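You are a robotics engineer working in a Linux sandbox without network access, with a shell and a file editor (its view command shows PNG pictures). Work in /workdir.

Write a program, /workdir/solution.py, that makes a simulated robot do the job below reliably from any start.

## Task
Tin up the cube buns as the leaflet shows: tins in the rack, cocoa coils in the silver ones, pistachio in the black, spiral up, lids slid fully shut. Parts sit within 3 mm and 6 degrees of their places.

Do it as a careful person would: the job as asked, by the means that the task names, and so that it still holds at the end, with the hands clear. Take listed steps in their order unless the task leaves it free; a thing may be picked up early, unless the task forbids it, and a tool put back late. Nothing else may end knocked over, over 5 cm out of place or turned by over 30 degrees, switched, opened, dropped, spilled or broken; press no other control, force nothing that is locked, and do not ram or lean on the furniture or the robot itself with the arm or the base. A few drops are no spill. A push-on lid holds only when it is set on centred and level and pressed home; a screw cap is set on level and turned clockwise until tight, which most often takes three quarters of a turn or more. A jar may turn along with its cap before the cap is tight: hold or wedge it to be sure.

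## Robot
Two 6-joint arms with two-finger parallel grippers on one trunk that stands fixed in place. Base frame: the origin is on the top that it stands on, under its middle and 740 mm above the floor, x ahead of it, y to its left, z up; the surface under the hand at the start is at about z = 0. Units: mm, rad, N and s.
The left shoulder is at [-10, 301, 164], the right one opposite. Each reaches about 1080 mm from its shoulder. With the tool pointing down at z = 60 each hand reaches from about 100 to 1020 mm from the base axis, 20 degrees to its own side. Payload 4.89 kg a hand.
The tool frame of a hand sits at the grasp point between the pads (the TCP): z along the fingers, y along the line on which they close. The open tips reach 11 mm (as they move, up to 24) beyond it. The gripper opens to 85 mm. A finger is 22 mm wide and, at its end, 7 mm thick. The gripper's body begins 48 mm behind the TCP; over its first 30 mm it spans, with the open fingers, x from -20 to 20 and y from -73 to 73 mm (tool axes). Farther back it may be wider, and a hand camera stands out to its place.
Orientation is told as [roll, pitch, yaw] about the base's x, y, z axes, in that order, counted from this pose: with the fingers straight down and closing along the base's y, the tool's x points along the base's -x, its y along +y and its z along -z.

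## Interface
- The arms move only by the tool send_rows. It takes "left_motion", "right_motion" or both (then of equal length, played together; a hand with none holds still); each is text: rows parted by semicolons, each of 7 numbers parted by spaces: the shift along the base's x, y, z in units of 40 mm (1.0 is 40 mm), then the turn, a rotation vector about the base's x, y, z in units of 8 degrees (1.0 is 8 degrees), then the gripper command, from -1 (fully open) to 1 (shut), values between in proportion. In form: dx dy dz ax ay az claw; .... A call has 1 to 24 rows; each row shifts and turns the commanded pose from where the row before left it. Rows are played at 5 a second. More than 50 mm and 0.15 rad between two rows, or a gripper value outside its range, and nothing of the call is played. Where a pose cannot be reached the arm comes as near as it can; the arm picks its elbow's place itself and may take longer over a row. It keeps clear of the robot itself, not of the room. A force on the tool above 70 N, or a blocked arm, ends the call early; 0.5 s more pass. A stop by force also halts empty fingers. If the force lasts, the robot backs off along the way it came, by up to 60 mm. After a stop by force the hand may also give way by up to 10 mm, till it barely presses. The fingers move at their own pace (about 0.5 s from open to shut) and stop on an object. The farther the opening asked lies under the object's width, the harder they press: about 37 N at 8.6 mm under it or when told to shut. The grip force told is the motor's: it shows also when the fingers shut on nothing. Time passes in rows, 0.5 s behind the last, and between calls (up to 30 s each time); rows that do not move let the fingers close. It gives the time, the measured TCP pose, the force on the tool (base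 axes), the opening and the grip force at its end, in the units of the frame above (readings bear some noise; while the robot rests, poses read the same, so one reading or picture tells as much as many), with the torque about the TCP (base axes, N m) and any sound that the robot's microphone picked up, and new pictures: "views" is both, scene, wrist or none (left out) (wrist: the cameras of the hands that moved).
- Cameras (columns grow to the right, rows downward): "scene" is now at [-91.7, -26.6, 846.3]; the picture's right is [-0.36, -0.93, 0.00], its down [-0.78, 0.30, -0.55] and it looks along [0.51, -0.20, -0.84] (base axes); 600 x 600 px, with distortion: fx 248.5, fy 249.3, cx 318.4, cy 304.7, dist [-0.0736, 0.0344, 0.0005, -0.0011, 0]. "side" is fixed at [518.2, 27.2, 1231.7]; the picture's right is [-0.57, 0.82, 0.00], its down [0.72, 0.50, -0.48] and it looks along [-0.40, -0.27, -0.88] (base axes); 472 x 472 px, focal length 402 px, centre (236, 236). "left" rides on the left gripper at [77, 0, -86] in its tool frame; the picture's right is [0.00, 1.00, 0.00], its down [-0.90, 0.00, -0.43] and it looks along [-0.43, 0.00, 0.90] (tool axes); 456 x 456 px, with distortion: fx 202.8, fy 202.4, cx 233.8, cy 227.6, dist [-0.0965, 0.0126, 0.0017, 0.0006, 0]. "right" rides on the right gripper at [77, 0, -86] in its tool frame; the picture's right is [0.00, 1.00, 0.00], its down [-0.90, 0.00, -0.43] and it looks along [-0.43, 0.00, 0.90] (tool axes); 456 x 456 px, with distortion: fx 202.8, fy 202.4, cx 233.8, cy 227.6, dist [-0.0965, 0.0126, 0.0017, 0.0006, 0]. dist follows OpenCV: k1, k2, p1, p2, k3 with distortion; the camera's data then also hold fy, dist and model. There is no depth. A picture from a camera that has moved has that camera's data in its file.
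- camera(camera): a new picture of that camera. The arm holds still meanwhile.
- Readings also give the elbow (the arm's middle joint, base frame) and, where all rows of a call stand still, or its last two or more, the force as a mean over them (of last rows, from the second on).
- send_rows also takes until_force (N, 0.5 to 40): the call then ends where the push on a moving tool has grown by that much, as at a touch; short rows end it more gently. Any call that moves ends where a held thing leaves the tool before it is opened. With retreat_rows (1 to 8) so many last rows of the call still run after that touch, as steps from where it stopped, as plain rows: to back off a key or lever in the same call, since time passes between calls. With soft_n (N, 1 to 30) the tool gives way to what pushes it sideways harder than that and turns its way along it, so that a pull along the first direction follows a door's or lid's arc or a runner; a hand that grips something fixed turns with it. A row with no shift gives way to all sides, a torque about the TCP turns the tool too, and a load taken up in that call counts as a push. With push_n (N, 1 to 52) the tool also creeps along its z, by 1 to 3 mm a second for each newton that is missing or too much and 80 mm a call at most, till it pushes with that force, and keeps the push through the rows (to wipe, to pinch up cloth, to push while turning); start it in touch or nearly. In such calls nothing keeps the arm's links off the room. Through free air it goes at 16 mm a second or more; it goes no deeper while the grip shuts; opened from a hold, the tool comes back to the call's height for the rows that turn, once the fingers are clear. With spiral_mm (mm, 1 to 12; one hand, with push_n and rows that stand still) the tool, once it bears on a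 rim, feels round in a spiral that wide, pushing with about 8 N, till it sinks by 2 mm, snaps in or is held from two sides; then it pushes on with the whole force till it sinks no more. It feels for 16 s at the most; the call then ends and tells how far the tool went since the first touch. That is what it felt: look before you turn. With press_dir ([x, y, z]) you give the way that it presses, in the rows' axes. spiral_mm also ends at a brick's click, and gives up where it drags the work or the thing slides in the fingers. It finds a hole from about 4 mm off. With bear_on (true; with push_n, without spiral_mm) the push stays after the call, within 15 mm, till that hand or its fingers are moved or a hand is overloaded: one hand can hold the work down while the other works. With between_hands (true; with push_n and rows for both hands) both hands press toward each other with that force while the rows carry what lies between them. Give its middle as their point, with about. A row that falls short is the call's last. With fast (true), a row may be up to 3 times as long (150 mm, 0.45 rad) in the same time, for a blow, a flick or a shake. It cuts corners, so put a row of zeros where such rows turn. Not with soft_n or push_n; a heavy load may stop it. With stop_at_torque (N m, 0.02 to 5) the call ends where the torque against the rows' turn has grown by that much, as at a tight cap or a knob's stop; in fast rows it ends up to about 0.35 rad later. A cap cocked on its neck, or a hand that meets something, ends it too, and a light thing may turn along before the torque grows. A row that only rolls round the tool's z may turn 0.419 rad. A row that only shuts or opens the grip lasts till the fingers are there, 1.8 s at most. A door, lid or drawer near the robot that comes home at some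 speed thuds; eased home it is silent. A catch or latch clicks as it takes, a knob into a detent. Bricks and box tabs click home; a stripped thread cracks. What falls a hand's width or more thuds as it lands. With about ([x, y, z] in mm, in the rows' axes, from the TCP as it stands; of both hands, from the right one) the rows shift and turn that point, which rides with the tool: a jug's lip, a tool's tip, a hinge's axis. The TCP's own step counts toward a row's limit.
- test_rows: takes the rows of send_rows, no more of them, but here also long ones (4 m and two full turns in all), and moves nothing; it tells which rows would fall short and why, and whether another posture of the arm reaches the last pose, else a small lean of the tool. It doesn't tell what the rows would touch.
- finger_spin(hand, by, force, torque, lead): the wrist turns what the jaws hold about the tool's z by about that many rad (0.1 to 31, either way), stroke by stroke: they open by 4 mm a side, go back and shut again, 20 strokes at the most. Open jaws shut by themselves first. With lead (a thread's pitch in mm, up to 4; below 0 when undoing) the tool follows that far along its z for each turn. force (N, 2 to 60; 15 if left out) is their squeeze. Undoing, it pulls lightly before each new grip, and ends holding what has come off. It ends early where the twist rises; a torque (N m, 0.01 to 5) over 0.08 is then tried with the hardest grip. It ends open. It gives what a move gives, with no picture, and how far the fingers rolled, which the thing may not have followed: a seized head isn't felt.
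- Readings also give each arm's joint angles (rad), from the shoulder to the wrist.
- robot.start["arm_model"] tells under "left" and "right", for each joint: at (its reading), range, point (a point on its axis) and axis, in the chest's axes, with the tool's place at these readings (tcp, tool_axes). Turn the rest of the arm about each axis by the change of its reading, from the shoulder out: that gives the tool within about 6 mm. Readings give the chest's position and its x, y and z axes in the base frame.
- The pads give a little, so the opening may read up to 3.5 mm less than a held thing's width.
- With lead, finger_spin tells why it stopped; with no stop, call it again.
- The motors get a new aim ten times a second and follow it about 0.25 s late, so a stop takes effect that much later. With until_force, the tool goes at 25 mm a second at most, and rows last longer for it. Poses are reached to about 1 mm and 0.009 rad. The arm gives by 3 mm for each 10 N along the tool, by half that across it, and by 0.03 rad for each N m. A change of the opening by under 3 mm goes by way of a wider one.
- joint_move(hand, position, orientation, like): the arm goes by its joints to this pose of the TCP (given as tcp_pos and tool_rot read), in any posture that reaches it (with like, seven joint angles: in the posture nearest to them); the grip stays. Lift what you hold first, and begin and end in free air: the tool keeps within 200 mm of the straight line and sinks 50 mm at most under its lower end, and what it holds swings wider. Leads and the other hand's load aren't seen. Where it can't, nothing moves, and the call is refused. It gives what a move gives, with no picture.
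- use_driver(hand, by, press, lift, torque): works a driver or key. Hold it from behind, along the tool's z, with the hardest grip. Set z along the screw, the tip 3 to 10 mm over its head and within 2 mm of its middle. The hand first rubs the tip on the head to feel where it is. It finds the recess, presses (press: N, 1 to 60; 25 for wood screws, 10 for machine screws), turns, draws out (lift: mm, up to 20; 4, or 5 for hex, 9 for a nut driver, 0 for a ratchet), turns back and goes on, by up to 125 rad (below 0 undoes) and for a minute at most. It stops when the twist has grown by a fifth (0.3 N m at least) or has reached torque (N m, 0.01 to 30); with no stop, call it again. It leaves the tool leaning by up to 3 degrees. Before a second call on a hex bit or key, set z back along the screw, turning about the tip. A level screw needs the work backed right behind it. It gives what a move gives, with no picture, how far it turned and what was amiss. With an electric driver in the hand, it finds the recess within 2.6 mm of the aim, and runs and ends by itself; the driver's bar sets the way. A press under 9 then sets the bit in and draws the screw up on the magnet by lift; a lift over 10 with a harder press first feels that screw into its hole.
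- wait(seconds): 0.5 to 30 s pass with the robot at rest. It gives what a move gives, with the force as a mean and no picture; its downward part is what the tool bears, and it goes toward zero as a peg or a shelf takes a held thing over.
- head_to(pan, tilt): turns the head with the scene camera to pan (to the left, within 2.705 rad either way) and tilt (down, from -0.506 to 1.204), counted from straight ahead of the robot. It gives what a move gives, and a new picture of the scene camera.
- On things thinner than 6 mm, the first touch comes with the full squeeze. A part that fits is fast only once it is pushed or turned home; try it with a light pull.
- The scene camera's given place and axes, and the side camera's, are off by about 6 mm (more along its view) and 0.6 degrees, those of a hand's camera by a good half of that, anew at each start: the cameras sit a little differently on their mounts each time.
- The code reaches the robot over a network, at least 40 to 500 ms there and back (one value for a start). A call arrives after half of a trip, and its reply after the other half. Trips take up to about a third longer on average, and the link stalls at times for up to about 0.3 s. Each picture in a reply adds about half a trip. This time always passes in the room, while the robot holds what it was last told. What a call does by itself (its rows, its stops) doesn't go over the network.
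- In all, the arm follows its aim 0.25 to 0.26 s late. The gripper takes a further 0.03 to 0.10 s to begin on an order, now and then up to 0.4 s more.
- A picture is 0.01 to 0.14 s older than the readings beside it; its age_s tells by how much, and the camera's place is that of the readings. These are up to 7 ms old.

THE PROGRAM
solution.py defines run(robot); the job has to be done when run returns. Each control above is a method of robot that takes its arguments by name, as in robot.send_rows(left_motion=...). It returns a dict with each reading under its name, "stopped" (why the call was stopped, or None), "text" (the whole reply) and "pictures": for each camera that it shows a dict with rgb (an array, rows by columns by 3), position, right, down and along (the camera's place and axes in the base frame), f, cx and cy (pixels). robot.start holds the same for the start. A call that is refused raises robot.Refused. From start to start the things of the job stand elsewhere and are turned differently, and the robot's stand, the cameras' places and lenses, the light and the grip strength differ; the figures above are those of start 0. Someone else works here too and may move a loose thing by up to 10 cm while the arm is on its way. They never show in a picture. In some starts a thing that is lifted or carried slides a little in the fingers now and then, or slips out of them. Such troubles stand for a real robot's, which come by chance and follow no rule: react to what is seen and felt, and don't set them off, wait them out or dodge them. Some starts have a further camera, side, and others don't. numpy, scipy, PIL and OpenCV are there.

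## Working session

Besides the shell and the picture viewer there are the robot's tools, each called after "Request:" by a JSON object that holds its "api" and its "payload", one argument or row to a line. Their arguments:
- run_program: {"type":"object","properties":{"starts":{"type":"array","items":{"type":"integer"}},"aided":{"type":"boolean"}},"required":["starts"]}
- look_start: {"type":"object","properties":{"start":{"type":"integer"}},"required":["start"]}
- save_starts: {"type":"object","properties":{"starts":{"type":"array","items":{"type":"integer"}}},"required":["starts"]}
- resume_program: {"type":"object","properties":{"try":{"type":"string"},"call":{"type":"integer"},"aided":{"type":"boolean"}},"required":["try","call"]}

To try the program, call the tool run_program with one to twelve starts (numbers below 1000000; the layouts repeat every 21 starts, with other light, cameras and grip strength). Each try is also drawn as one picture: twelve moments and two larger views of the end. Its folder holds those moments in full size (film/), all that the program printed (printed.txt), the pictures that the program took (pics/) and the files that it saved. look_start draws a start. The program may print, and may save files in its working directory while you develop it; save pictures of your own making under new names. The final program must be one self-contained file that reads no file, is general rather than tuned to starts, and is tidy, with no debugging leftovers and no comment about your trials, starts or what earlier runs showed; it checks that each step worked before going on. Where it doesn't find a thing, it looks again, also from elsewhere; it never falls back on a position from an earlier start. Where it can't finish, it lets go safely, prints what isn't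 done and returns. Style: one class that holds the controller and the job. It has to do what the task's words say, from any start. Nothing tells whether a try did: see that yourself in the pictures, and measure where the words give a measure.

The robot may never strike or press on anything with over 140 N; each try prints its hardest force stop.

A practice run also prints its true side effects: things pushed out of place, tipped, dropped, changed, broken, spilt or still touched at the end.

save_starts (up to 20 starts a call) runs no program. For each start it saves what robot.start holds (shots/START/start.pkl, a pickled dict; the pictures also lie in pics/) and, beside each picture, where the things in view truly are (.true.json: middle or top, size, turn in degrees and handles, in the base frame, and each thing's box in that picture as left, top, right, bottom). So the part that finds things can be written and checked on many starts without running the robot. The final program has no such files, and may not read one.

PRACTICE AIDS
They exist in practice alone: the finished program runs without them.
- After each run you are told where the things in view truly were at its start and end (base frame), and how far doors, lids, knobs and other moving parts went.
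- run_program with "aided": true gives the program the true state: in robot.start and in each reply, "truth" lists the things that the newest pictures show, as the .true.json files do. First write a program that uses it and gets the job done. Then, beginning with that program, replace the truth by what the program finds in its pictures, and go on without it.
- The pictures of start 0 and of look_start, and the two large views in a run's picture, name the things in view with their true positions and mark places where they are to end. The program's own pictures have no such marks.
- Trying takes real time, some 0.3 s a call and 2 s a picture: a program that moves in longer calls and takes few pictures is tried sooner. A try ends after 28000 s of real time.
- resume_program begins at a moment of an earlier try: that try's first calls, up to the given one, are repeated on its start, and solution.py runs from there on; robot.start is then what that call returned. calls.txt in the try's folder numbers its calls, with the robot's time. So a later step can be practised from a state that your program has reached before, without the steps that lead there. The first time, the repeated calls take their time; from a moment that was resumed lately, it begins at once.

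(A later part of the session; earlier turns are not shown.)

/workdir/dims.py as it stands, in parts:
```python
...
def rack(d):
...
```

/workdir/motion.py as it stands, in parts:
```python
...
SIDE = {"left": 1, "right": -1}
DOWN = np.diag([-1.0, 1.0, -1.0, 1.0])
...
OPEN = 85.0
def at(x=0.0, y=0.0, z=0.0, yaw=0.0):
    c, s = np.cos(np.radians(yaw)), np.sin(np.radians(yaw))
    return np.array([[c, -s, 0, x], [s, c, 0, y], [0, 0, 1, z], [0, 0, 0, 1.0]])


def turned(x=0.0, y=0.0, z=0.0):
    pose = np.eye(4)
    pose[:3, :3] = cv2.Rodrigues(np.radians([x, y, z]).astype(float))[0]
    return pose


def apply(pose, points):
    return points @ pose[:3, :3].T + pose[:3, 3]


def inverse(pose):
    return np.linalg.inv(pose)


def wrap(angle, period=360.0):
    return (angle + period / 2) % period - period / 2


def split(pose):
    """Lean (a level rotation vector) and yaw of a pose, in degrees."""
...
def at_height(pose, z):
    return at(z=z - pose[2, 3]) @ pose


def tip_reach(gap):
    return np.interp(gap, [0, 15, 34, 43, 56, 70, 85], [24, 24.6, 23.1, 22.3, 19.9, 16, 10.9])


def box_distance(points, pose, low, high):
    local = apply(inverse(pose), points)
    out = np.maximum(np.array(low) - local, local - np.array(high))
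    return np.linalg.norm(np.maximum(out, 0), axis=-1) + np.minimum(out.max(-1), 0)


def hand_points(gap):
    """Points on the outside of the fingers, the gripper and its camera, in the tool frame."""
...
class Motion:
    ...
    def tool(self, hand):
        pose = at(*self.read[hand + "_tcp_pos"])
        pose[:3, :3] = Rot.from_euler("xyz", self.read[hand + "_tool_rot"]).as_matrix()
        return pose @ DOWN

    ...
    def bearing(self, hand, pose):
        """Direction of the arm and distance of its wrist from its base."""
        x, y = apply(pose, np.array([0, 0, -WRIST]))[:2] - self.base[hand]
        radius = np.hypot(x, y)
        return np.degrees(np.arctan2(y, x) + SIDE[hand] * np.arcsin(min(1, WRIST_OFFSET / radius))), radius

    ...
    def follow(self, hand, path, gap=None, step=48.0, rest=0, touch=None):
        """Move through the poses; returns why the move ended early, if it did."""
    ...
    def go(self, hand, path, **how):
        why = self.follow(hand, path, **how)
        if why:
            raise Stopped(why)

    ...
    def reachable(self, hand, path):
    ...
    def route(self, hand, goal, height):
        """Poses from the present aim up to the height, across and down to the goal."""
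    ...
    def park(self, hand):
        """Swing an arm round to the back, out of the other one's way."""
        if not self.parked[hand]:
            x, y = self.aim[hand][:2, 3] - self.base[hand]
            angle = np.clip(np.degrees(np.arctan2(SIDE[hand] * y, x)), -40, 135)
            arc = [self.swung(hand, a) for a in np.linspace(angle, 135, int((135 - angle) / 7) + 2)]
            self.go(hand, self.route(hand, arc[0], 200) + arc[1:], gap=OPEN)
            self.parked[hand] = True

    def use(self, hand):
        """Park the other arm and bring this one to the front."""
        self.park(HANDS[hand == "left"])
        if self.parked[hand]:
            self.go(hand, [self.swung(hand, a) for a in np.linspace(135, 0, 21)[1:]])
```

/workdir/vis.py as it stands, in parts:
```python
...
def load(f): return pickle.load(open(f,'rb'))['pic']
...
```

View /workdir/v.png

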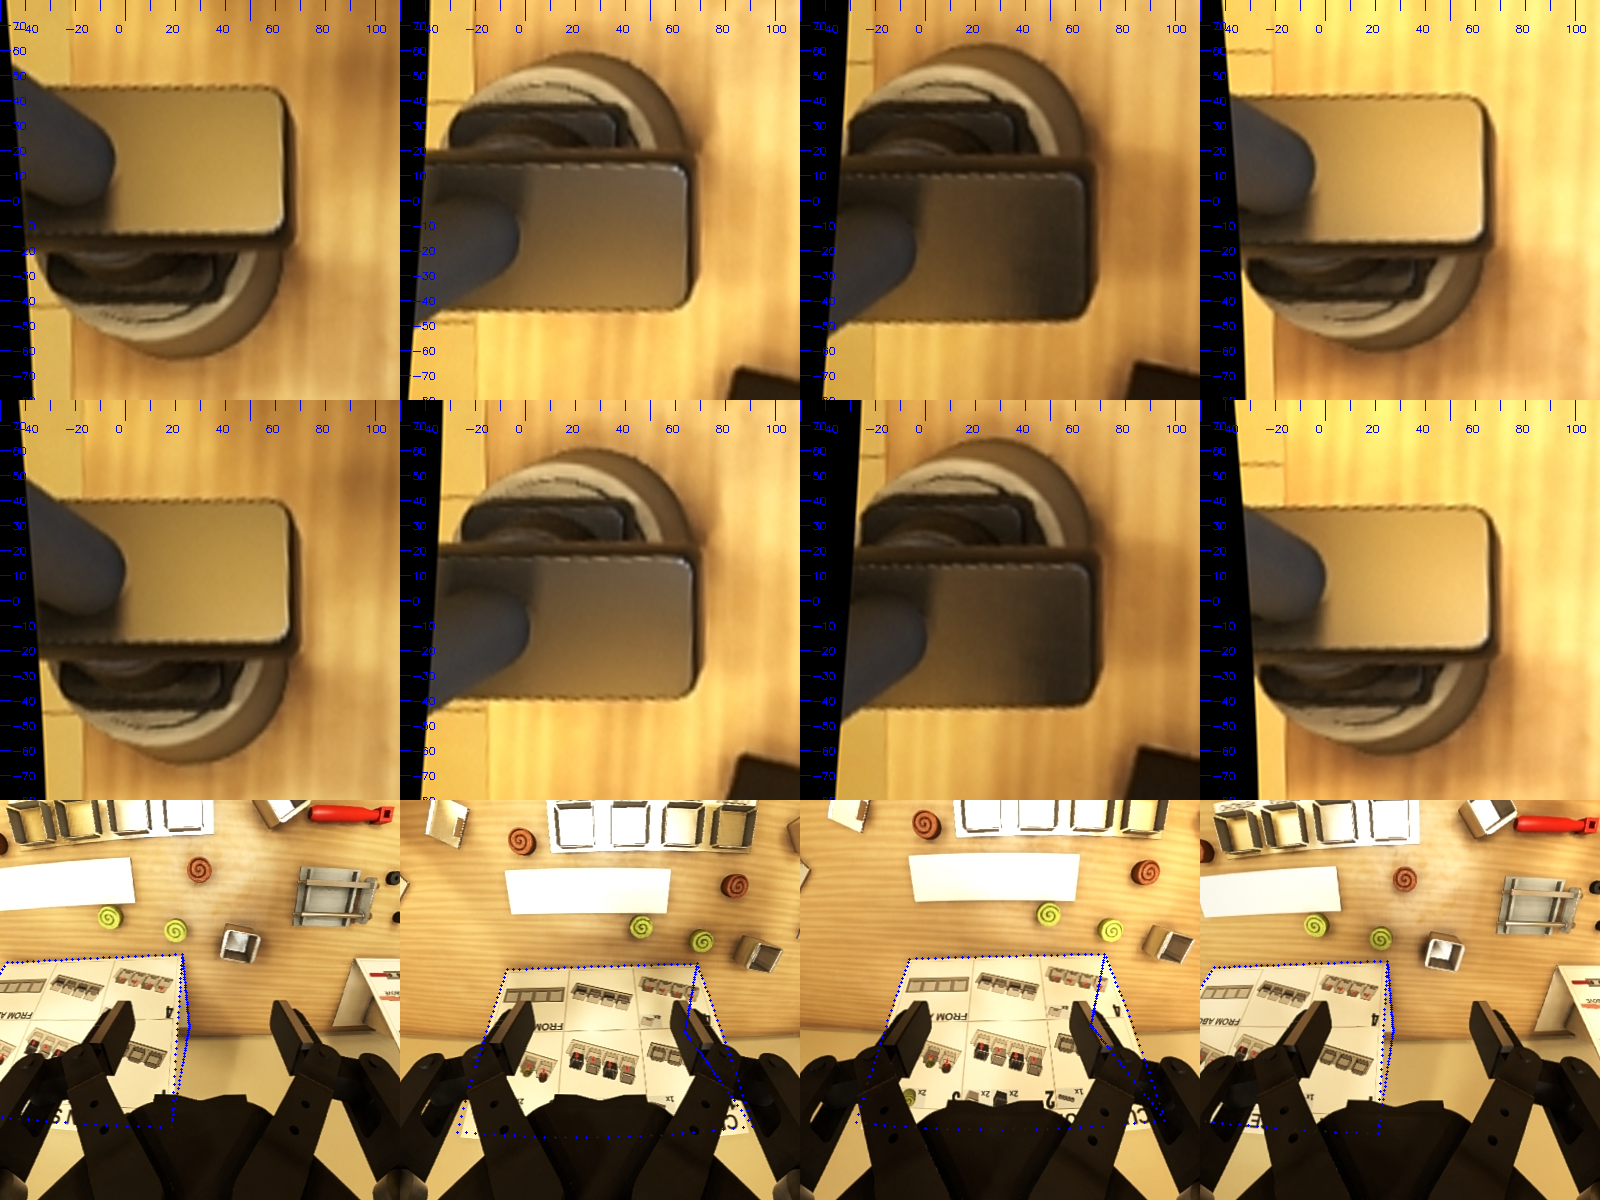

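```bash
cd /workdir; sed -i 's/self.route(hand, arc\[0\], 200)/self.route(hand, arc[0], 110)/' motion.py
cat > job.py <<'E'
from motion import *
from types import SimpleNamespace as Record

SLOTS = [at(x, 9, 3) for x in (-132, -44, 44, 132)]
BOXES = {
    "tin": [((-32, -28, 0), (32, 28, 56))],
    "coil": [((-21.5, -15, 0), (21.5, 15, 28)), ((-15, -21.5, 0), (15, 21.5, 28))],
    "lid": [((-35, -31.5, 0), (35, 31.5, 9)), ((-16, -31.5, 0), (16, -28.5, 25))],
    "rack": [((-180, -47, 0), (180, 47, 3)), ((-164, -23, 0), (164, 41, 29))],
    "board": [((-150, -40, 0), (150, 40, 8))],
    "leaflet": [((-210, 0, -150), (210, 297, 0))],
    "pole": [((-50, -48, 0), (48, 48, 55)), ((-110, -27, 92), (73, 27, 112)), ((-60, -25, 0), (15, 25, 500))],
    "base": [((-72, -45, 0), (72, 45, 60)), ((-45, -72, 0), (45, 72, 60)), ((-56, -56, 0), (56, 56, 230))],
}
LEAFLET_SLOPE = 63.1
RIM, FLOOR, LID_FOOT, LID_START = 56.0, 4.0, 51.0, -49.0


class Moved(Exception):
    pass


class Job(Motion):
    def __init__(self, robot):
        super().__init__(robot)
        self.things = [Record(kind="pole", pose=at())] + [Record(kind="base", pose=at(*self.base[h])) for h in HANDS]
        self.rack = None
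        self.active = None

    def parts(self, kind):
        return [t for t in self.things if t.kind == kind]

    def filling(self, kind, slot):
        return next((t for t in self.parts(kind) if t.slot == slot), None)

    def room(self, points, skip):
        """Least distance from the points to anything but the things skipped."""
        least = 99.0
        for thing in self.things:
            if not any(thing is s for s in skip):
                pose = thing.pose @ turned(x=LEAFLET_SLOPE) if thing.kind == "leaflet" else thing.pose
                least = min([least] + [box_distance(points, pose, *box).min() for box in BOXES[thing.kind]])
        return least

    def grips(self, part):
        """Ways to hold a part: the tool's pose on it, the openings round it and a cost."""
        grips = []

        def add(x, y, z, yaws, lean, wide, width, squeeze, cost):
            for yaw in yaws:
                grips.append(Record(pose=at(x, y, z, yaw) @ DOWN @ turned(y=lean), lean=lean, wide=wide, width=width,
                                    squeeze=squeeze, cost=cost + abs(lean)))

        def above(tips, width, lean):
            return tips + tip_reach(width) * np.cos(np.radians(lean)) + 11 * abs(np.sin(np.radians(lean)))

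        for lean in (0, -15, 15, -30, 30):
            if part.kind == "tin":
                add(0, 0, above(32, 56, lean), (0, 180), lean, 70, 56, 0, 0)
                add(0, 0, above(34, 64, lean), (90, 270), lean, 76, 64, 0, 60)
            elif part.kind == "coil":
                add(0, 0, above(17 - abs(lean) / 6, 42, lean), range(0, 360, 30), lean, 58, 42, 36, abs(lean))
            else:
                add(0, -30, above(9.5, 3, lean), (0, 180), lean, 18, 3, 0, 0)
                add(0, 0, above(1.5, 70, lean), (90, 270), lean, 80, 70, 0, 50)
        return grips

    def strain(self, hand, pose, gap, skip):
        """Cost of a tool pose by reach, wrist roll and room; infinite where it won't do."""
        radius, roll = self.bearing(hand, pose)[1], abs(self.roll(hand, pose))
        if not 150 < radius < 905 or roll > 168:
            return np.inf
        room = self.room(apply(pose, hand_points(gap)), skip)
        if room < 0:
            return np.inf
        return (max(0, 290 - radius) / 3 + max(0, radius - 840) / 3 + max(0, roll - 110) / 4 + roll / 40
                + 4 * max(0, 8 - room) + 0.6 * max(0, 30 - room))

    def seat(self, part, slot):
        """Pose in which a part arrives at its slot, and its equivalent turns."""
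        if part.kind == "tin":
            return self.rack.pose @ SLOTS[slot], (0, 180)
        tin = self.filling("tin", slot)
        if part.kind == "coil":
            return tin.pose @ at(z=RIM - 15), range(0, 360, 30)
        return tin.pose @ at(0, LID_START, LID_FOOT), (0,)

    def plans(self, part, slot, hand):
        seat, spins = self.seat(part, slot)
        skip = [part] + [t for t in self.parts("tin") + self.parts("coil") if t.slot == slot]
        plans, known = [], {}
        for grip in self.grips(part):
            pick = part.pose @ grip.pose
            cost = grip.cost + self.strain(hand, pick, grip.wide, [part])
            for spin in spins if np.isfinite(cost) else ():
                place = seat @ at(yaw=spin) @ grip.pose
                key = place.round(1).tobytes()
                if key not in known:
                    known[key] = self.strain(hand, place, grip.width + 8, skip)
                if np.isfinite(known[key]):
                    plans.append(Record(part=part, slot=slot, hand=hand, grip=grip, spin=spin, pick=pick, place=place,
                                        cost=cost + known[key] + 12 * (hand != self.active)))
        return plans

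    def choose(self, kind):
        """The easiest next step of this kind that the robot says it can reach."""
        plans = [plan for part in self.parts(kind) if part.slot is None for slot in range(4)
                 if not self.filling(kind, slot) and part.sort in (None, slot % 2)
                 for hand in HANDS for plan in self.plans(part, slot, hand)]
        plans.sort(key=lambda plan: plan.cost)
        for hand in dict.fromkeys(plan.hand for plan in plans):
            self.use(hand)
            self.active = hand
            known = {}
            for plan in (plan for plan in plans if plan.hand == hand):
                keys = [pose.round(1).tobytes() for pose in (plan.pick, plan.place)]
                if not all(known.get(key, True) for key in keys):
                    continue
                for key, pose in zip(keys, (plan.pick, plan.place)):
                    if key not in known:
                        known[key] = self.reachable(hand, self.route(hand, pose, self.high(plan)))
                        if not known[key]:
                            self.log("  no", hand, pose[:3, 3].round(), plan.grip.lean, plan.grip.width, self.note[:200])
                            break
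                else:
                    return plan
                if len(known) > 40:
                    break
        return None

    def high(self, plan):
        """Height of the tool at which the part in it clears the rack and all in it."""
        return plan.grip.pose[2, 3] + (92 if plan.part.kind == "lid" else 72)

    def settle(self, hand, goal, touch=6):
        """Bring the measured pose, not just the aim, to the goal."""
        why = self.follow(hand, [goal], touch=touch)
        for _ in range(3):
            error = goal @ inverse(self.tool(hand))
            off = np.linalg.norm(goal[:3, 3] - self.tool(hand)[:3, 3])
            self.log("   settle", (goal[:3, 3] - self.tool(hand)[:3, 3]).round(1), np.degrees(Rot.from_matrix(error[:3, :3]).as_rotvec()).round(2), why)
            if why or off < 0.35:
                break
            why = self.follow(hand, [error @ self.aim[hand]], touch=touch)
        return why

    def pick(self, plan):
        hand, part, grip = plan.hand, plan.part, plan.grip
        self.go(hand, self.route(hand, at_height(plan.pick, self.high(plan)), self.high(plan)), gap=OPEN)
        before = part.pose
        self.sight(hand, part)
        if np.linalg.norm(part.pose[:2, 3] - before[:2, 3]) > 12:
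            raise Moved()
        pose = part.pose @ grip.pose
        self.go(hand, [at_height(pose, self.high(plan) - 20)], gap=grip.wide, rest=1)
        self.go(hand, [pose], touch=7)
        self.look(hand, "pre " + part.kind)
        width = self.grip(hand, grip.squeeze)
        self.log("   width", width, self.read[hand + "_grip_force"], self.read[hand + "_contact_force"])
        if abs(width - grip.width) > 2.5:
            self.grip(hand, grip.wide)
            self.go(hand, [at_height(pose, self.high(plan))])
            raise Moved()
        plan.held = inverse(grip.pose)
        self.go(hand, [at_height(pose, self.high(plan))], step=25)
        self.look(hand, "lift " + part.kind)

    def aim_at(self, plan, offset=at()):
        return self.seat(plan.part, plan.slot)[0] @ offset @ at(yaw=plan.spin) @ inverse(plan.held)

    def place_tin(self, plan):
        hand = plan.hand
        self.go(hand, self.route(hand, at_height(self.aim_at(plan), self.high(plan)), self.high(plan)))
        self.sight_held(plan)
        self.go(hand, [self.aim_at(plan, at(z=60))])
        self.settle(hand, self.aim_at(plan, at(z=33)))
        why = self.follow(hand, [at(z=-37) @ self.aim[hand]], touch=6)
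        self.log("   touch", why, (self.tool(hand) @ plan.held)[:3, 3].round(1), self.read[hand + "_contact_force"])
        self.grip(hand, plan.grip.width + 12)
        self.go(hand, [at(z=70) @ self.aim[hand]])
        plan.part.pose = self.seat(plan.part, plan.slot)[0]

    def place_coil(self, plan):
        hand = plan.hand
        self.go(hand, self.route(hand, at_height(self.aim_at(plan), self.high(plan)), self.high(plan)))
        self.sight_held(plan)
        self.settle(hand, self.aim_at(plan, at(z=20)))
        why = self.settle(hand, self.aim_at(plan))
        self.look(hand, "down coil")
        self.grip(hand, plan.grip.width + 8)
        self.go(hand, [at(z=45) @ self.aim[hand]])
        plan.part.pose = self.filling("tin", plan.slot).pose @ at(z=FLOOR)

    def place_lid(self, plan):
        hand = plan.hand
        self.go(hand, self.route(hand, at_height(self.aim_at(plan, at(y=20)), self.high(plan)), self.high(plan)))
        self.go(hand, [self.aim_at(plan, at(y=20, z=13)), self.aim_at(plan, at(z=13))], touch=6)
        self.sight_held(plan)
        self.settle(hand, self.aim_at(plan, at(z=4)))
        bias = self.aim[hand] @ inverse(self.aim_at(plan, at(z=4)))
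        why = self.follow(hand, [at(z=-9) @ self.aim[hand]], step=1, touch=2.5)
        drop = (self.tool(hand) @ inverse(self.aim_at(plan)))[2, 3]
        drop = self.tool(hand)[2, 3] - self.aim_at(plan)[2, 3]
        self.log("   touch", why, drop, self.read[hand + "_contact_force"])
        for y in (20, 44, 54):
            why = self.follow(hand, [bias @ self.aim_at(plan, at(y=y, z=drop))], step=4 if y < 50 else 1.5, touch=5 if y < 50 else 3)
            self.log("   slide", why, (inverse(self.filling("tin", plan.slot).pose) @ self.tool(hand) @ plan.held)[:3, 3].round(1), self.read[hand + "_contact_force"])
        self.grip(hand, plan.grip.width + 9)
        self.go(hand, [at(z=50) @ self.aim[hand]])
        plan.part.pose = self.filling("tin", plan.slot).pose @ at(z=LID_FOOT)
E
cat > solution.py <<'E'
import sys; sys.path.insert(0,'/workdir')
from job import *
import pickle, json, traceback
NAME={'tin':'cube tin','coil':'dough coil','lid':'sliding lid','rack':'tin rack','leaflet':'leaflet','board':'pastry board'}
def tpose(t,kind):
    z={'tin':28,'coil':13.7,'lid':12.7,'rack':15,'leaflet':133,'board':4}[kind]
    P=at(*t['centre'][:2],t['centre'][2]-z,t['yaw'])
    if abs(P[2,3])<1: P[2,3]=0
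    return P@at(y=-96.5) if kind=='leaflet' else P
class Dev(Job):
    shots=[]; seen={}
    def log(s,*a): print(f"{s.read['time']:.0f}",*a,file=s.f,flush=True)
    def look(s,h,tag):
        r=s.robot.camera(camera=h); p=dict(r['pictures'][h]); p['png']=cv2.imencode('.png',p.pop('rgb'))[1]
        s.shots.append(dict(tag=tag,hand=h,pic=p,read={k:v for k,v in r.items() if k not in('pictures','text')},
            things=[(t.kind,t.pose.copy(),getattr(t,'slot',None),getattr(t,'sort',None)) for t in s.things],plan=pickle.loads(pickle.dumps(getattr(s,'plan',None)))))
        s.truth=r['truth']
        for t in r['truth']: s.seen[t['name']]=t
    def near(s,kind,p):
        c=[t for t in s.truth if NAME[kind] in t['name']]
        return min(c,key=lambda t:np.linalg.norm(np.array(t['centre'][:2])-p[:2,3])) if c else None
    def sight(s,h,part):
        for i in range(4):
            s.look(h,'hover '+part.kind); t=s.near(part.kind,part.pose); P=tpose(t,part.kind)
            d=np.linalg.norm(P[:2,3]-part.pose[:2,3]); 
            if part.kind=='coil': P[:3,:3]=part.pose[:3,:3]
            part.pose=P
            if d<2: break
            s.log('MOVED',part.kind,d,t); s.robot.wait(seconds=1)
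    def sight_held(s,plan):
        s.look(plan.hand,'held '+plan.part.kind); T=s.tool(plan.hand)
        t=s.near(plan.part.kind,T@plan.held); P=tpose(t,plan.part.kind)
        d=(inverse(T)@P)[:3,3]-plan.held[:3,3]
        s.log('   held',d.round(1),'tilt',t['tilt'],'yaw',round(wrap(t['yaw']-split(T@plan.held)[1]),1),'w',s.width(plan.hand))
        if abs(d[0])>1.2 or abs(d[2])>1.2: plan.held=at(d[0],0,d[2])@plan.held
        s.update()
    def update(s):
        t=s.near('rack',s.rack.pose)
        if t: s.rack.pose=tpose(t,'rack')
        for tin in s.parts('tin'):
            if tin.slot is not None:
                t=s.near('tin',tin.pose)
                if t and np.linalg.norm(np.array(t['centre'][:2])-(s.rack.pose@SLOTS[tin.slot])[:2,3])<5:
                    tin.pose=at(*t['centre'][:2],3,split(s.rack.pose)[1]+wrap(t['yaw']-split(s.rack.pose)[1],180))
    def work(s):
        for h in HANDS: s.go(h,[at_height(s.aim[h],350)])
        r0=[t for t in s.robot.start['truth'] if t['name']=='tin rack'][0]
        for n in range(21):
            T=json.load(open(f'/workdir/shots/{n}/pics/000_scene.true.json'))['things']
            if T[0]['centre']==r0['centre'] and T[0]['yaw']==r0['yaw']: break
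        s.rack=Record(kind='rack',pose=tpose(r0,'rack')); s.things.append(s.rack)
        for kind in('tin','coil','lid'):
            for i,t in enumerate(t for t in T if NAME[kind] in t['name']):
                s.things.append(Record(kind=kind,pose=tpose(t,kind),slot=None,sort=None if kind=='lid' else i%2))
            assert i==3
        for h in HANDS:
            s.use(h); sd=SIDE[h]; s.active=h
            for x,y,yaw in [(270,720,30),(450,600,0),(450,380,0),(450,130,0),(430,-120,0),(330,-330,0),(210,-130,0),(210,110,0)]:
                why=s.follow(h,s.route(h,at(x,y*sd,310,yaw*sd)@DOWN,310))
                if why: s.log(h,x,y,why)
                s.look(h,'survey')
            for x,y,yaw in [(-90,40,90),(90,40,90),(60,9,0),(-60,9,180),(0,-10,40),(0,-10,140)]:
                path=s.route(h,s.rack.pose@at(x,y,140,yaw)@DOWN,140)
                if s.reachable(h,path):
                    why=s.follow(h,path)
                    if why: s.log(h,x,y,why)
                    s.look(h,'rack')
        for kind in('leaflet','board'): s.things.append(Record(kind=kind,pose=tpose(s.seen[NAME[kind]],kind)))
        s.safe_x=min(apply(s.things[-2].pose,np.array([[-210,0,0],[210,0,0]]))[:,0].min()-30,440)
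        for kind in('tin','coil','lid'):
            for attempt in range(7):
                if all(s.filling(kind,k) for k in range(4)): break
                s.plan=plan=s.choose(kind)
                if not plan: print('NO PLAN',kind); s.log('NO PLAN'); break
                s.log('PLAN',kind,plan.part.pose[:3,3],plan.slot,plan.hand,'lean',plan.grip.lean,'w',plan.grip.width,'cost',round(plan.cost))
                try:
                    s.pick(plan); getattr(s,'place_'+kind)(plan)
                except Moved: print('moved',kind); continue
                except Stopped as e:
                    print('STOP',kind,e); s.log('STOP',e,s.read['text']); h=plan.hand
                    s.look(h,'stop'); s.follow(h,[at_height(s.aim[h],200)],gap=OPEN); s.read=s.robot.wait(seconds=1); s.look(h,'stop')
                    t=s.near(kind,s.tool(h)); s.log('NOW',t); print(t)
                    if t['tilt']>30: plan.part.slot=9
                    else: plan.part.pose=tpose(t,kind)
                    continue
                plan.part.slot=plan.slot; h=plan.hand
                s.follow(h,[at_height(s.aim[h],135)],gap=OPEN); s.look(h,'after '+kind); s.update()
                t=s.near(kind,plan.part.pose); ref=s.rack.pose@SLOTS[plan.slot] if kind=='tin' else s.filling('tin',plan.slot).pose
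                s.log('RESULT',kind,(inverse(ref)@tpose(t,kind))[:3,3].round(1),t['tilt'],t['yaw'],'rack',s.rack.pose[:2,3])
                if kind!='tin':
                    up=s.aim[h].copy(); up[:2,3]+=ref[:2,3]-apply(up,np.array([60,0,-86]))[:2]
                    if s.reachable(h,[up]): s.follow(h,[up]); s.look(h,'over '+kind)
def run(robot):
    d=Dev(robot); d.f=open('log.txt','w')
    try: d.work()
    finally: pickle.dump(d.shots,open('shots.pkl','wb'))
E
```

```text
(no output)
```

Request:
{"api": "run_program", "payload": {
  "starts": [0,1,8,11],
  "aided": true
}}

```text
start 0: the program ran to its end; ended at 489 s after 416 calls; force stops 0; side effects: none; picture: runs/011_start0/film.png
truly, at the start (base frame, mm): tin rack middle [260.0, -34.0, 15.0], turned -89.0 degrees; cube tin middle [255.0, 247.0, 28.0], turned 37.0 degrees; cocoa dough coil middle [292.0, -258.0, 14.0], turned -11.0 degrees; sliding lid middle [115.0, -301.0, 13.0], turned -171.0 degrees; cube tin middle [139.0, 164.0, 28.0], turned 101.0 degrees; pistachio dough coil middle [440.0, -49.0, 14.0], turned -109.0 degrees; sliding lid middle [198.0, -641.0, 13.0], turned -59.0 degrees; cube tin middle [489.0, 193.0, 28.0], turned -101.0 degrees; cocoa dough coil middle [360.0, 122.0, 14.0], turned -55.0 degrees; sliding lid middle [342.0, -553.0, 13.0], turned -138.0 degrees; cube tin middle [94.0, -135.0, 28.0], turned 167.0 degrees; pistachio dough coil middle [467.0, 75.0, 14.0], turned -133.0 degrees; sliding lid middle [248.0, -395.0, 13.0], turned 153.0 degrees; leaflet middle [626.0, -123.0, 133.0], turned -88.0 degrees; brownie pack middle [146.0, -885.0, 9.0], turned -4.0 degrees; pastry board middle [376.0, -150.0, 4.0], turned -90.0 degrees
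truly, at the end (base frame, mm): tin rack middle [260.0, -34.0, 15.0], turned -89.0 degrees; cube tin middle [267.0, 98.0, 31.0], turned 91.0 degrees; cocoa dough coil middle [271.0, -77.0, 21.0], turned 97.0 degrees; sliding lid middle [272.0, -78.0, 69.0], turned -89.0 degrees; cube tin middle [269.0, 10.0, 31.0], turned 91.0 degrees; pistachio dough coil middle [270.0, -164.0, 21.0], turned -64.0 degrees; sliding lid middle [266.0, 9.0, 67.0], turned -89.0 degrees; cube tin middle [271.0, -77.0, 31.0], turned -89.0 degrees; cocoa dough coil middle [265.0, 101.0, 21.0], turned -28.0 degrees; sliding lid middle [268.0, 99.0, 67.0], turned -89.0 degrees; cube tin middle [273.0, -166.0, 31.0], turned -89.0 degrees; sliding lid middle [274.0, -165.0, 67.0], turned -89.0 degrees; pastry board middle [376.0, -150.0, 4.0], turned -90.0 degrees; docker handle middle [264.0, 376.0, 12.0], turned -87.0 degrees; drying board middle [406.0, 365.0, 10.0], turned -90.0 degrees; docker frame middle [406.0, 372.0, 24.0], turned -180.0 degrees
STOP tin stopped in row 2 (right hand): the held thing left the tool; the commanded pose is now the measured one
{'name': 'cube tin', 'centre': [255.0, 247.0, 28.0], 'size': [64.0, 56.0, 56.0], 'yaw': 37.0, 'tilt': 0, 'foot_top_z': [0.0, 56.0]}

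start 1: the program ran to its end; ended at 594 s after 414 calls; force stops 0; side effects: none; picture: runs/011_start1/film.png
truly, at the start (base frame, mm): tin rack middle [252.0, 50.0, 15.0], turned -90.0 degrees; cube tin middle [131.0, 154.0, 28.0], turned 92.0 degrees; cocoa dough coil middle [375.0, -58.0, 22.0], turned 90.0 degrees; sliding lid middle [128.0, -60.0, 13.0], turned 123.0 degrees; cube tin middle [286.0, 429.0, 28.0], turned 168.0 degrees; pistachio dough coil middle [461.0, -14.0, 14.0], turned 81.0 degrees; sliding lid middle [272.0, -328.0, 13.0], turned -64.0 degrees; cube tin middle [394.0, 263.0, 28.0], turned 161.0 degrees; cocoa dough coil middle [431.0, 119.0, 18.0], turned -77.0 degrees; sliding lid middle [141.0, -235.0, 13.0], turned 45.0 degrees; cube tin middle [425.0, 360.0, 28.0], turned -31.0 degrees; pistachio dough coil middle [394.0, 10.0, 22.0], turned 7.0 degrees; sliding lid middle [473.0, -284.0, 13.0], turned -113.0 degrees; leaflet middle [614.0, 49.0, 133.0], turned -93.0 degrees; pastry board middle [375.0, -23.0, 4.0], turned -90.0 degrees; brownie pack middle [146.0, -685.0, 9.0], turned -4.0 degrees
truly, at the end (base frame, mm): tin rack middle [252.0, 50.0, 15.0], turned -90.0 degrees; cube tin middle [261.0, 181.0, 31.0], turned 90.0 degrees; cocoa dough coil middle [262.0, 181.0, 21.0], turned 115.0 degrees; sliding lid middle [260.0, -81.0, 67.0], turned -90.0 degrees; cube tin middle [262.0, -81.0, 31.0], turned -90.0 degrees; pistachio dough coil middle [262.0, 95.0, 21.0], turned 157.0 degrees; sliding lid middle [263.0, 8.0, 67.0], turned -90.0 degrees; cube tin middle [262.0, 7.0, 31.0], turned -90.0 degrees; cocoa dough coil middle [259.0, 3.0, 21.0], turned -23.0 degrees; sliding lid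 middle [263.0, 94.0, 67.0], turned -90.0 degrees; cube tin middle [262.0, 94.0, 31.0], turned 90.0 degrees; pistachio dough coil middle [263.0, -81.0, 21.0], turned 25.0 degrees; sliding lid middle [259.0, 181.0, 67.0], turned -90.0 degrees; pastry board middle [375.0, -23.0, 4.0], turned -90.0 degrees; leaflet middle [614.0, 49.0, 133.0], turned -93.0 degrees; docker handle middle [264.0, 576.0, 12.0], turned -87.0 degrees
STOP tin stopped in row 2 (right hand): the force on the tool changed by as much as was asked; the commanded pose now lies on the row's line, as far along as the tool got
{'name': 'cube tin', 'centre': [56.0, 180.0, 28.0], 'size': [64.0, 56.0, 56.0], 'yaw': 92.0, 'tilt': 0, 'foot_top_z': [0.0, 56.0]}
STOP lid stopped in row 1 (left hand): the held thing left the tool; the commanded pose is now the measured one
{'name': 'sliding lid', 'centre': [147.0, -239.0, 13.0], 'size': [70.0, 63.0, 25.0], 'yaw': 44.0, 'tilt': 0, 'foot_top_z': [0.0, 25.0]}

start 8: the program ran to its end; ended at 515 s after 462 calls; force stops 0; side effects: none; picture: runs/011_start8/film.png
truly, at the start (base frame, mm): tin rack middle [231.0, -373.0, 15.0], turned -85.0 degrees; cube tin middle [91.0, -229.0, 28.0], turned 9.0 degrees; cocoa dough coil middle [344.0, -104.0, 14.0], turned -132.0 degrees; sliding lid middle [145.0, -643.0, 13.0], turned 128.0 degrees; cube tin middle [120.0, 47.0, 28.0], turned -46.0 degrees; pistachio dough coil middle [420.0, -554.0, 14.0], turned 107.0 degrees; sliding lid middle [468.0, -660.0, 13.0], turned -103.0 degrees; cube tin middle [463.0, 10.0, 28.0], turned -119.0 degrees; cocoa dough coil middle [357.0, -284.0, 22.0], turned -47.0 degrees; sliding lid middle [350.0, -718.0, 13.0], turned 150.0 degrees; cube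 tin middle [200.0, -90.0, 28.0], turned 59.0 degrees; pistachio dough coil middle [426.0, -433.0, 19.0], turned 72.0 degrees; sliding lid middle [332.0, -610.0, 13.0], turned -176.0 degrees; brownie pack middle [146.0, -1085.0, 9.0], turned -4.0 degrees; drying board middle [406.0, 165.0, 10.0], turned -90.0 degrees; docker frame middle [406.0, 172.0, 24.0], turned -180.0 degrees
truly, at the end (base frame, mm): tin rack middle [231.0, -373.0, 15.0], turned -85.0 degrees; cube tin middle [230.0, -242.0, 31.0], turned -85.0 degrees; cocoa dough coil middle [231.0, -240.0, 21.0], turned -175.0 degrees; sliding lid middle [267.0, -649.0, 32.0], turned 126.0 degrees; cube tin middle [251.0, -503.0, 31.0], turned -85.0 degrees; pistachio dough coil middle [254.0, -503.0, 21.0], turned 13.0 degrees; sliding lid middle [242.0, -328.0, 71.0], turned -83.0 degrees; cube tin middle [243.0, -416.0, 31.0], turned -85.0 degrees; cocoa dough coil middle [244.0, -419.0, 21.0], turned -56.0 degrees; sliding lid middle [231.0, -242.0, 67.0], turned -85.0 degrees; cube tin middle [236.0, -329.0, 31.0], turned 95.0 degrees; pistachio dough coil middle [235.0, -330.0, 21.0], turned 127.0 degrees; sliding lid middle [248.0, -502.0, 67.0], turned -85.0 degrees; pastry board middle [384.0, -333.0, 4.0], turned -94.0 degrees; leaflet middle [580.0, -280.0, 133.0], turned -89.0 degrees
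STOP tin stopped in row 3 (left hand): the held thing left the tool; the commanded pose is now the measured one
{'name': 'cube tin', 'centre': [198.0, -90.0, 28.0], 'size': [64.0, 56.0, 56.0], 'yaw': 56.0, 'tilt': 0, 'foot_top_z': [0.0, 56.0]}
STOP tin stopped in row 3 (left hand): the held thing left the tool; the commanded pose is now the measured one
{'name': 'cube tin', 'centre': [92.0, -236.0, 28.0], 'size': [64.0, 56.0, 56.0], 'yaw': 9.0, 'tilt': 0, 'foot_top_z': [0.0, 56.0]}
STOP lid stopped in row 14 (right hand): the held thing left the tool; the commanded pose is now the measured one
{'name': 'sliding lid', 'centre': [267.0, -649.0, 32.0], 'size': [70.0, 63.0, 25.0], 'yaw': 126.0, 'tilt': 90, 'foot_top_z': [0.0, 63.0]}
STOP lid stopped in row 4 (right hand): the held thing left the tool; the commanded pose is now the measured one
{'name': 'sliding lid', 'centre': [469.0, -658.0, 13.0], 'size': [70.0, 63.0, 25.0], 'yaw': -103.0, 'tilt': 0, 'foot_top_z': [0.0, 25.0]}
NO PLAN lid

start 11: the program crashed; ended at 252 s after 165 calls; force stops 0; side effects: none; picture: runs/011_start11/film.png
truly, at the start (base frame, mm): tin rack middle [255.0, 50.0, 15.0], turned -89.0 degrees; cube tin middle [72.0, 287.0, 28.0], turned -112.0 degrees; cocoa dough coil middle [349.0, -304.0, 14.0], turned 97.0 degrees; sliding lid middle [186.0, -359.0, 13.0], turned 125.0 degrees; cube tin middle [184.0, 477.0, 28.0], turned 125.0 degrees; pistachio dough coil middle [422.0, 106.0, 22.0], turned -42.0 degrees; sliding lid middle [114.0, -97.0, 13.0], turned 136.0 degrees; cube tin middle [330.0, 332.0, 28.0], turned -27.0 degrees; cocoa dough coil middle [108.0, 38.0, 14.0], turned 104.0 degrees; sliding lid middle [59.0, -204.0, 13.0], turned 22.0 degrees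; cube tin middle [139.0, 165.0, 28.0], turned -26.0 degrees; pistachio dough coil middle [438.0, -150.0, 14.0], turned 74.0 degrees; sliding lid middle [254.0, -210.0, 13.0], turned -101.0 degrees; leaflet middle [610.0, 6.0, 133.0], turned -86.0 degrees; pastry board middle [398.0, 62.0, 4.0], turned -96.0 degrees
truly, at the end (base frame, mm): tin rack middle [255.0, 50.0, 15.0], turned -89.0 degrees; cube tin middle [262.0, 181.0, 31.0], turned -89.0 degrees; cocoa dough coil middle [349.0, -304.0, 14.0], turned 97.0 degrees; sliding lid middle [186.0, -359.0, 13.0], turned 125.0 degrees; cube tin middle [184.0, 477.0, 28.0], turned 125.0 degrees; pistachio dough coil middle [422.0, 106.0, 22.0], turned -42.0 degrees; sliding lid middle [114.0, -97.0, 13.0], turned 136.0 degrees; cube tin middle [265.0, 7.0, 31.0], turned 91.0 degrees; cocoa dough coil middle [108.0, 38.0, 14.0], turned 104.0 degrees; sliding lid middle [59.0, -204.0, 13.0], turned 22.0 degrees; cube tin middle [263.0, 93.0, 31.0], turned -89.0 degrees; pistachio dough coil middle [438.0, -150.0, 14.0], turned 74.0 degrees; sliding lid middle [254.0, -210.0, 13.0], turned -101.0 degrees; docker frame middle [406.0, 572.0, 24.0], turned 180.0 degrees; drying board middle [406.0, 565.0, 10.0], turned -90.0 degrees; docker handle middle [264.0, 576.0, 12.0], turned -87.0 degrees
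STOP tin right hand out of reach, approached as far as the arm can
{'name': 'cube tin', 'centre': [72.0, 287.0, 28.0], 'size': [64.0, 56.0, 56.0], 'yaw': -112.0, 'tilt': 0, 'foot_top_z': [0.0, 56.0]}
NO PLAN tin
Traceback (most recent call last):
  File "solution.py", line 95, in run
    try: d.work()
         ~~~~~~^^
  File "solution.py", line 73, in work
    s.plan=plan=s.choose(kind)
                ~~~~~~~~^^^^^^
  File "/workdir/job.py", line 109, in choose
    for hand in HANDS for plan in self.plans(part, slot, hand)]
                                  ~~~~~~~~~~^^^^^^^^^^^^^^^^^^
  File "/workdir/job.py", line 89, in plans
    seat, spins = self.seat(part, slot)
                  ~~~~~~~~~^^^^^^^^^^^^
  File "/workdir/job.py", line 85, in seat
    return tin.pose @ at(z=RIM - 15), range(0, 360, 30)
           ^^^^^^^^
AttributeError: 'NoneType' object has no attribute 'pose'
```

```bash
cd /workdir; cut -c1-220 runs/011_start0/log.txt | head -150
```

```text
99 PLAN tin [255. 247.   0.] 0 right lean 0 w 56 cost 15
110    width 55.8 36.7 [-0.4, 0.2, 0.1]
112 STOP stopped in row 2 (right hand): the held thing left the tool; the commanded pose is now the measured one time: 111.7
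left_tcp_pos: [-208.5, 687.5, 330.1]
left_tool_rot: [0.002, 0.002, 2.709]
left_contact_force: [-0.8, 1.3, -0.1]
left_moment: [-0.02, -0.03, -0.01]
left_gripper_width: 84.9
left_grip_force: 0.1
left_joint angles: [-2.717, -0.328, 0.0, 1.883, 1.553, 1.573, -0.009]
left_elbow: [188.9, 370.0, 567.9]
right_tcp_pos: [256.4, 241.3, 126.0]
right_tool_rot: [-0.004, 0.0, 0.689]
right_contact_force: [0.5, 0.2, 0.1]
right_moment: [0.01, -0.03, -0.01]
right_gripper_width: 0.0
right_grip_force: 28.7
right_joint angles: [1.087, 0.543, 0.0, 1.449, 1.99, 1.574, 0.4]
right_elbow: [157.0, -223.5, 528.8]
right joints allow a turn about the tool's z of: [2.618, -3.316]
chest position: [-0.0, -0.1, 164.0]
chest axes: [[1.0, 0.0, 0.0], [0.0, 1.0, 0.0], [0.0, 0.0, 1.0]]
head pan, tilt: [-0.37, 0.993]
stopped in row 2 (right hand): the held thing left the tool; the commanded pose is now the measured one
114 NOW {'name': 'cube tin', 'centre': [255.0, 247.0, 28.0], 'size': [64.0, 56.0, 56.0], 'yaw': 37.0, 'tilt': 0, 'foot_top_z': [0.0, 56.0]}
114 PLAN tin [255. 247.   0.] 0 right lean 0 w 56 cost 15
124    width 56.1 36.6 [0.1, -0.5, -0.1]
127    held [-0.   0.  -0.2] tilt 0 yaw -0.1 w 56.1
130    settle [-0.1  0.3  0.7] [ 0.12 -0.17  0.01] None
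130    settle [-0.2 -0.5 -0.2] [-0.12  0.51  0.01] None
131    settle [0.1 0.4 0.4] [ 0.12 -0.23 -0.04] None
134    touch stopped in row 1 (right hand): the force on the tool changed by as much as was asked; the commanded pose now lies on the row's line, as far along as the tool got [266.5  98.5   2.5] [-0.3, -1.0, -0.1]
138 RESULT tin [0.1 0.3 0. ] 0 91.0 rack [260. -34.]
138 PLAN tin [139. 164.   0.] 1 right lean 0 w 56 cost 15
146    width 56.0 36.5 [0.0, 0.1, 0.6]
149    held [ 0.6  0.4 -1.3] tilt 0 yaw -0.1 w 56.0
151    settle [-0.5  0.6  0.6] [-0.11 -0.   -0.21] None
152    settle [ 0.2 -0.5 -0. ] [ 0.    0.   -0.21] None
153    settle [ 0.6  0.5 -0.6] [-0.11 -0.    0.3 ] None
156    touch stopped in row 1 (right hand): the force on the tool changed by as much as was asked; the commanded pose now lies on the row's line, as far along as the tool got [268.4   9.7   3.6] [0.0, -1.0, -0.9]
159 RESULT tin [0.2 0.8 0. ] 0 91.0 rack [260. -34.]
159 PLAN tin [489. 193.   0.] 2 right lean 0 w 56 cost 15
168    width 56.1 35.9 [-0.4, -0.2, 1.0]
171    held [ 0.  -0.7 -0. ] tilt 0 yaw 0.2 w 56.1
174    settle [ 0.8 -0.   0.2] [ 0.06 -0.11  0.19] None
175    settle [-0.2  0.3  0.2] [ 0.12 -0.11 -0.27] None
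175    settle [-0.3 -0.2  0.1] [-0.4   0.11  0.19] None
178    touch stopped in row 1 (right hand): the force on the tool changed by as much as was asked; the commanded pose now lies on the row's line, as far along as the tool got [270. -78.   3.] [0.3, -0.2, -0.1]
181 RESULT tin [0.2 0.2 0. ] 0 -89.0 rack [260. -34.]
181 PLAN tin [  94. -135.    0.] 3 right lean 0 w 56 cost 17
191    width 56.0 36.7 [-0.7, 0.3, -0.4]
196    held [-1.5  0.   0.3] tilt 0 yaw -0.1 w 56.0
198    settle [0.2 0.2 1.3] [ 0.39  0.52 -0.04] None
199    settle [-0.3 -0.8 -0.8] [-0.4  -0.06 -0.1 ] None
200    settle [ 0.2  0.3 -0. ] [ 0.12 -0.23 -0.1 ] None
203    touch stopped in row 1 (right hand): the force on the tool changed by as much as was asked; the commanded pose now lies on the row's line, as far along as the tool got [ 271.6 -165.9    2.7] [0.3, -0.1, 0.6]
206 RESULT tin [0.2 0.7 0. ] 0 -89.0 rack [260. -34.]
206 PLAN coil [360. 122.   0.] 0 right lean 0 w 42 cost 1
222    width 42.3 21.8 [0.7, -0.1, -0.5]
224    held [-0.7 -0.2  0. ] tilt 0 yaw 0.0 w 42.3
225    settle [-0.3  2.2  0.4] [-0.19  0.24  0.09] None
226    settle [ 0.  -1.3 -0.9] [-0.04 -0.43  0.1 ] None
227    settle [ 0.5 -0.3  0.7] [0.28 0.04 0.09] None
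229    settle [-0.3  1.2 -0. ] [-0.19  0.24  0.09] None
230    settle [-0.5  0.   0.2] [ 0.06 -0.49  0.1 ] None
231    settle [ 0.  -0.2  0.4] [ 0.18 -0.03  0.09] None
234 RESULT coil [-2.  -2.   4.3] 0 -28.0 rack [260. -34.]
235 PLAN coil [467.  75.   0.] 1 right lean 0 w 42 cost 1
247    width 42.0 20.8 [0.4, 0.0, -1.2]
251    held [-0.8  0.4  0. ] tilt 0 yaw 0.9 w 42.0
252    settle [-1.4  0.7  1.4] [-0.06 -0.1  -0.02] None
252    settle [ 0.2  0.  -0.8] [-0.06 -0.1  -0.02] None
253    settle [ 0.2 -0.2  0.4] [-0.06 -0.1   0.09] None
255    settle [-0.3  0.9  0.7] [-0.06 -0.1   0.09] None
256    settle [ 0.4 -0.6 -0.1] [-0.06 -0.1  -0.02] None
257    settle [-0.8 -0.2 -0.1] [-0.06 -0.1   0.09] None
261 RESULT coil [-1.1 -4.   4.3] 0 -84.0 rack [260. -34.]
262 PLAN coil [440. -49.   0.] 3 right lean 0 w 42 cost 11
272    width 42.0 18.8 [-0.7, 0.0, 0.4]
275    held [-0.2  0.   1.1] tilt 0 yaw -1.0 w 42.0
276    settle [ 0.  -0.7  0.8] [-0.11 -0.07  0.09] None
277    settle [ 0.8  0.2 -0.9] [-0.11 -0.07  0.09] None
278    settle [-0.5  0.8  0.2] [-0.11 -0.07  0.09] None
280    settle [0.5 0.2 0.6] [-0.11 -0.07  0.09] None
280    settle [ 0.1 -0.6 -0.1] [-0.11 -0.07  0.09] None
281    settle [-0.1  0.1  0.2] [-0.11 -0.07  0.09] None
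284 RESULT coil [-2.1 -3.   4.3] 0 -64.0 rack [260. -34.]
285 PLAN coil [ 292. -258.    0.] 2 right lean 0 w 42 cost 12
295    width 41.9 21.5 [0.1, -0.3, 0.4]
300    held [-0.2 -0.3 -0.7] tilt 0 yaw 0.1 w 41.9
301    settle [0.5 0.3 0.5] [-0.25  0.14  0.21] None
302    settle [ 0.5  0.3 -0. ] [ 0.2  -0.11  0.21] None
302    settle [-0.9 -0.1  0.1] [ 0.2  -0.11 -0.31] None
305    settle [0.4 0.9 1.8] [-0.31  0.04  0.21] None
305    settle [-0.3  0.  -0.4] [ 0.15 -0.08  0.21] None
306    settle [-0.3  0.  -0.2] [ 0.15 -0.08 -0.31] None
310 RESULT coil [-1.   0.   4.3] 0 96.0 rack [260. -34.]
312 PLAN lid [ 342. -553.    0.] 0 right lean 0 w 3 cost 5
324    width 2.6 31.6 [-1.0, 0.1, 0.2]
332    held [-0.6  0.5 -0.1] tilt 0 yaw -0.1 w 2.6
333    settle [0.6 0.9 0.6] [-0.11 -0.29  0.01] None
334    settle [ 0.2  0.  -0.2] [ 0.11  0.17 -0.1 ] None
336    touch stopped in row 8 (right hand): the force on the tool changed by as much as was asked; the commanded pose now lies on the row's line, as far along as the tool got -1.1200000000000045 [-0.6, 0.7, 0.8]
337    slide None [  0.  -28.3  50.3] [0.3, -0.4, 0.6]
339    slide None [-0.1 -4.2 50.7] [-0.6, -0.4, -0.1]
341    slide stopped in row 6 (right hand): the force on the tool changed by as much as was asked; the commanded pose now lies on the row's line, as far along as the tool got [-0.2  0.9 50.4] [-1.1, 0.2, 0.0]
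344 RESULT lid [-1.   1.  51.3] 0 -89.0 rack [260. -34.]
362   no left [ 110. -271.   34.] 0 3 left hand would fall short: row 17 (row 17: the arm would meet the robot's body; short by 16.0 mm and 0.0 rad; no clear posture reaches the last pose from here; it does with the tool
362 PLAN lid [ 248. -395.    0.] 3 left lean 0 w 3 cost 24
378    width 3.1 31.6 [0.6, 0.8, -0.7]
386    held [-1.4  0.3  0.5] tilt 0 yaw 0.4 w 3.1
387    settle [1.  0.2 0.8] [-0.    0.23  0.38] None
387    settle [-0.4  0.1 -0.2] [-0.22 -0.29 -0.19] None
388    settle [ 0.7 -0.4 -0.2] [-0.    0.23 -0.13] None
391    touch stopped in row 8 (left hand): the force on the tool changed by as much as was asked; the commanded pose now lies on the row's line, as far along as the tool got -0.7212730865067414 [0.0, -0.4, 1.1]
393    slide None [ -0.4 -27.8  50.7] [0.4, -0.6, -0.1]
395    slide None [-0.3 -4.6 50.9] [0.1, 0.1, 0.6]
397    slide stopped in row 7 (left hand): the force on the tool changed by as much as was asked; the commanded pose now lies on the row's line, as far along as the tool got [-0.4  1.9 51.4] [-1.6, -0.5, -0.7]
400 RESULT lid [-1.   1.  51.3] 0 -89.0 rack [260. -34.]
402   no left [ 110. -271.   34.] 0 3 left hand would fall short: row 12 (row 12: the arm would meet the robot's body; short by 14.0 mm and 0.0 rad; no clear posture reaches the last pose from here; it does with the tool
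402   no left [ 110. -271.   34.] 0 3 left hand would fall short: row 15 (row 15: the arm would meet the robot's body; short by 14.0 mm and 0.0 rad; no clear posture reaches the last pose from here; it does with the tool
402   no left [ 110. -271.   36.] 15 3 left hand would fall short: row 12 (row 12: the arm would meet the robot's body; short by 23.0 mm and 0.0 rad; no clear posture reaches the last pose from here; it does with the too
402   no left [ 110. -271.   36.] -15 3 left hand would fall short: row 12 (row 12: the arm would meet the robot's body; short by 7.0 mm and 0.0 rad; no clear posture reaches the last pose from here; it does with the too
402   no left [ 110. -271.   36.] 15 3 left hand would fall short: row 15 (row 15: the arm would meet the robot's body; short by 7.0 mm and 0.0 rad; no clear posture reaches the last pose from here; it does with the tool
402   no left [ 110. -271.   36.] -15 3 left hand would fall short: row 15 (row 15: the arm would meet the robot's body; short by 21.0 mm and 0.0 rad; no clear posture reaches the last pose from here; it does with the to
402   no left [ 110. -271.   36.] 30 3 left hand would fall short: row 12 (row 12: the arm would meet the other arm; short by 88.0 mm and 0.017 rad; no clear posture reaches the last pose from here; it does with the tool
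402 PLAN lid [ 115. -301.    0.] 2 left lean -30 w 3 cost 34
411    width 2.6 32.0 [-0.7, 0.1, -0.6]
418    held [ 1.4 -0.2  1.7] tilt 8 yaw -0.2 w 2.8
419    settle [-0.7  1.1 -0.1] [ 0.31  0.15 -0.16] None
420    settle [ 0.2 -0.8  0.1] [ 0.31 -0.09  0.32] None
421    settle [-0.9 -0.3 -0. ] [-0.1   0.2  -0.13] None
423    touch stopped in row 3 (left hand): the force on the tool changed by as much as was asked; the commanded pose now lies on the row's line, as far along as the tool got 3.7242588108461376 [0.0, 0.2, 1.0]
424    slide None [ -0.1 -31.3  55. ] [-0.9, -1.6, 1.3]
426    slide None [ 0.2 -7.6 54.9] [-2.3, -2.3, 3.1]
428    slide None [ 0.3  1.9 55.1] [-1.7, -2.2, 2.6]
431 RESULT lid [ 1.   1.  53.3] 5 -89.0 rack [260. -34.]
447 PLAN lid [ 198. -641.    0.] 1 right lean 0 w 3 cost 34
460    width 2.7 31.7 [0.6, -0.5, 0.1]
474    held [1.4 0.6 6.9] tilt 1 yaw 0.3 w 2.7
475    settle [ 1.5 -0.  -1.5] [-0.01  0.4   0.3 ] None
476    settle [-0.8 -0.2  0. ] [ 0.24 -0.4   0.3 ] None
476    settle [ 0.3 -0.8  0.1] [-0.01  0.29 -0.5 ] None
479    touch stopped in row 8 (right hand): the force on the tool changed by as much as was asked; the commanded pose now lies on the row's line, as far along as the tool got -1.404004791679995 [-0.6, -0.3, 0.0]
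481    slide None [  1.3 -28.9  49.6] [-0.9, 0.7, 2.9]
483    slide None [ 0.9 -5.2 50.3] [-1.7, -0.1, 4.4]
484    slide stopped in row 3 (right hand): the force on the tool changed by as much as was asked; the commanded pose now lies on the row's line, as far along as the tool got [ 1.1 -3.5 50.3] [-1.0, 0.2, 3.6]
488 RESULT lid [ 0.9 -3.  51.3] 0 -89.0 rack [260. -34.]
```

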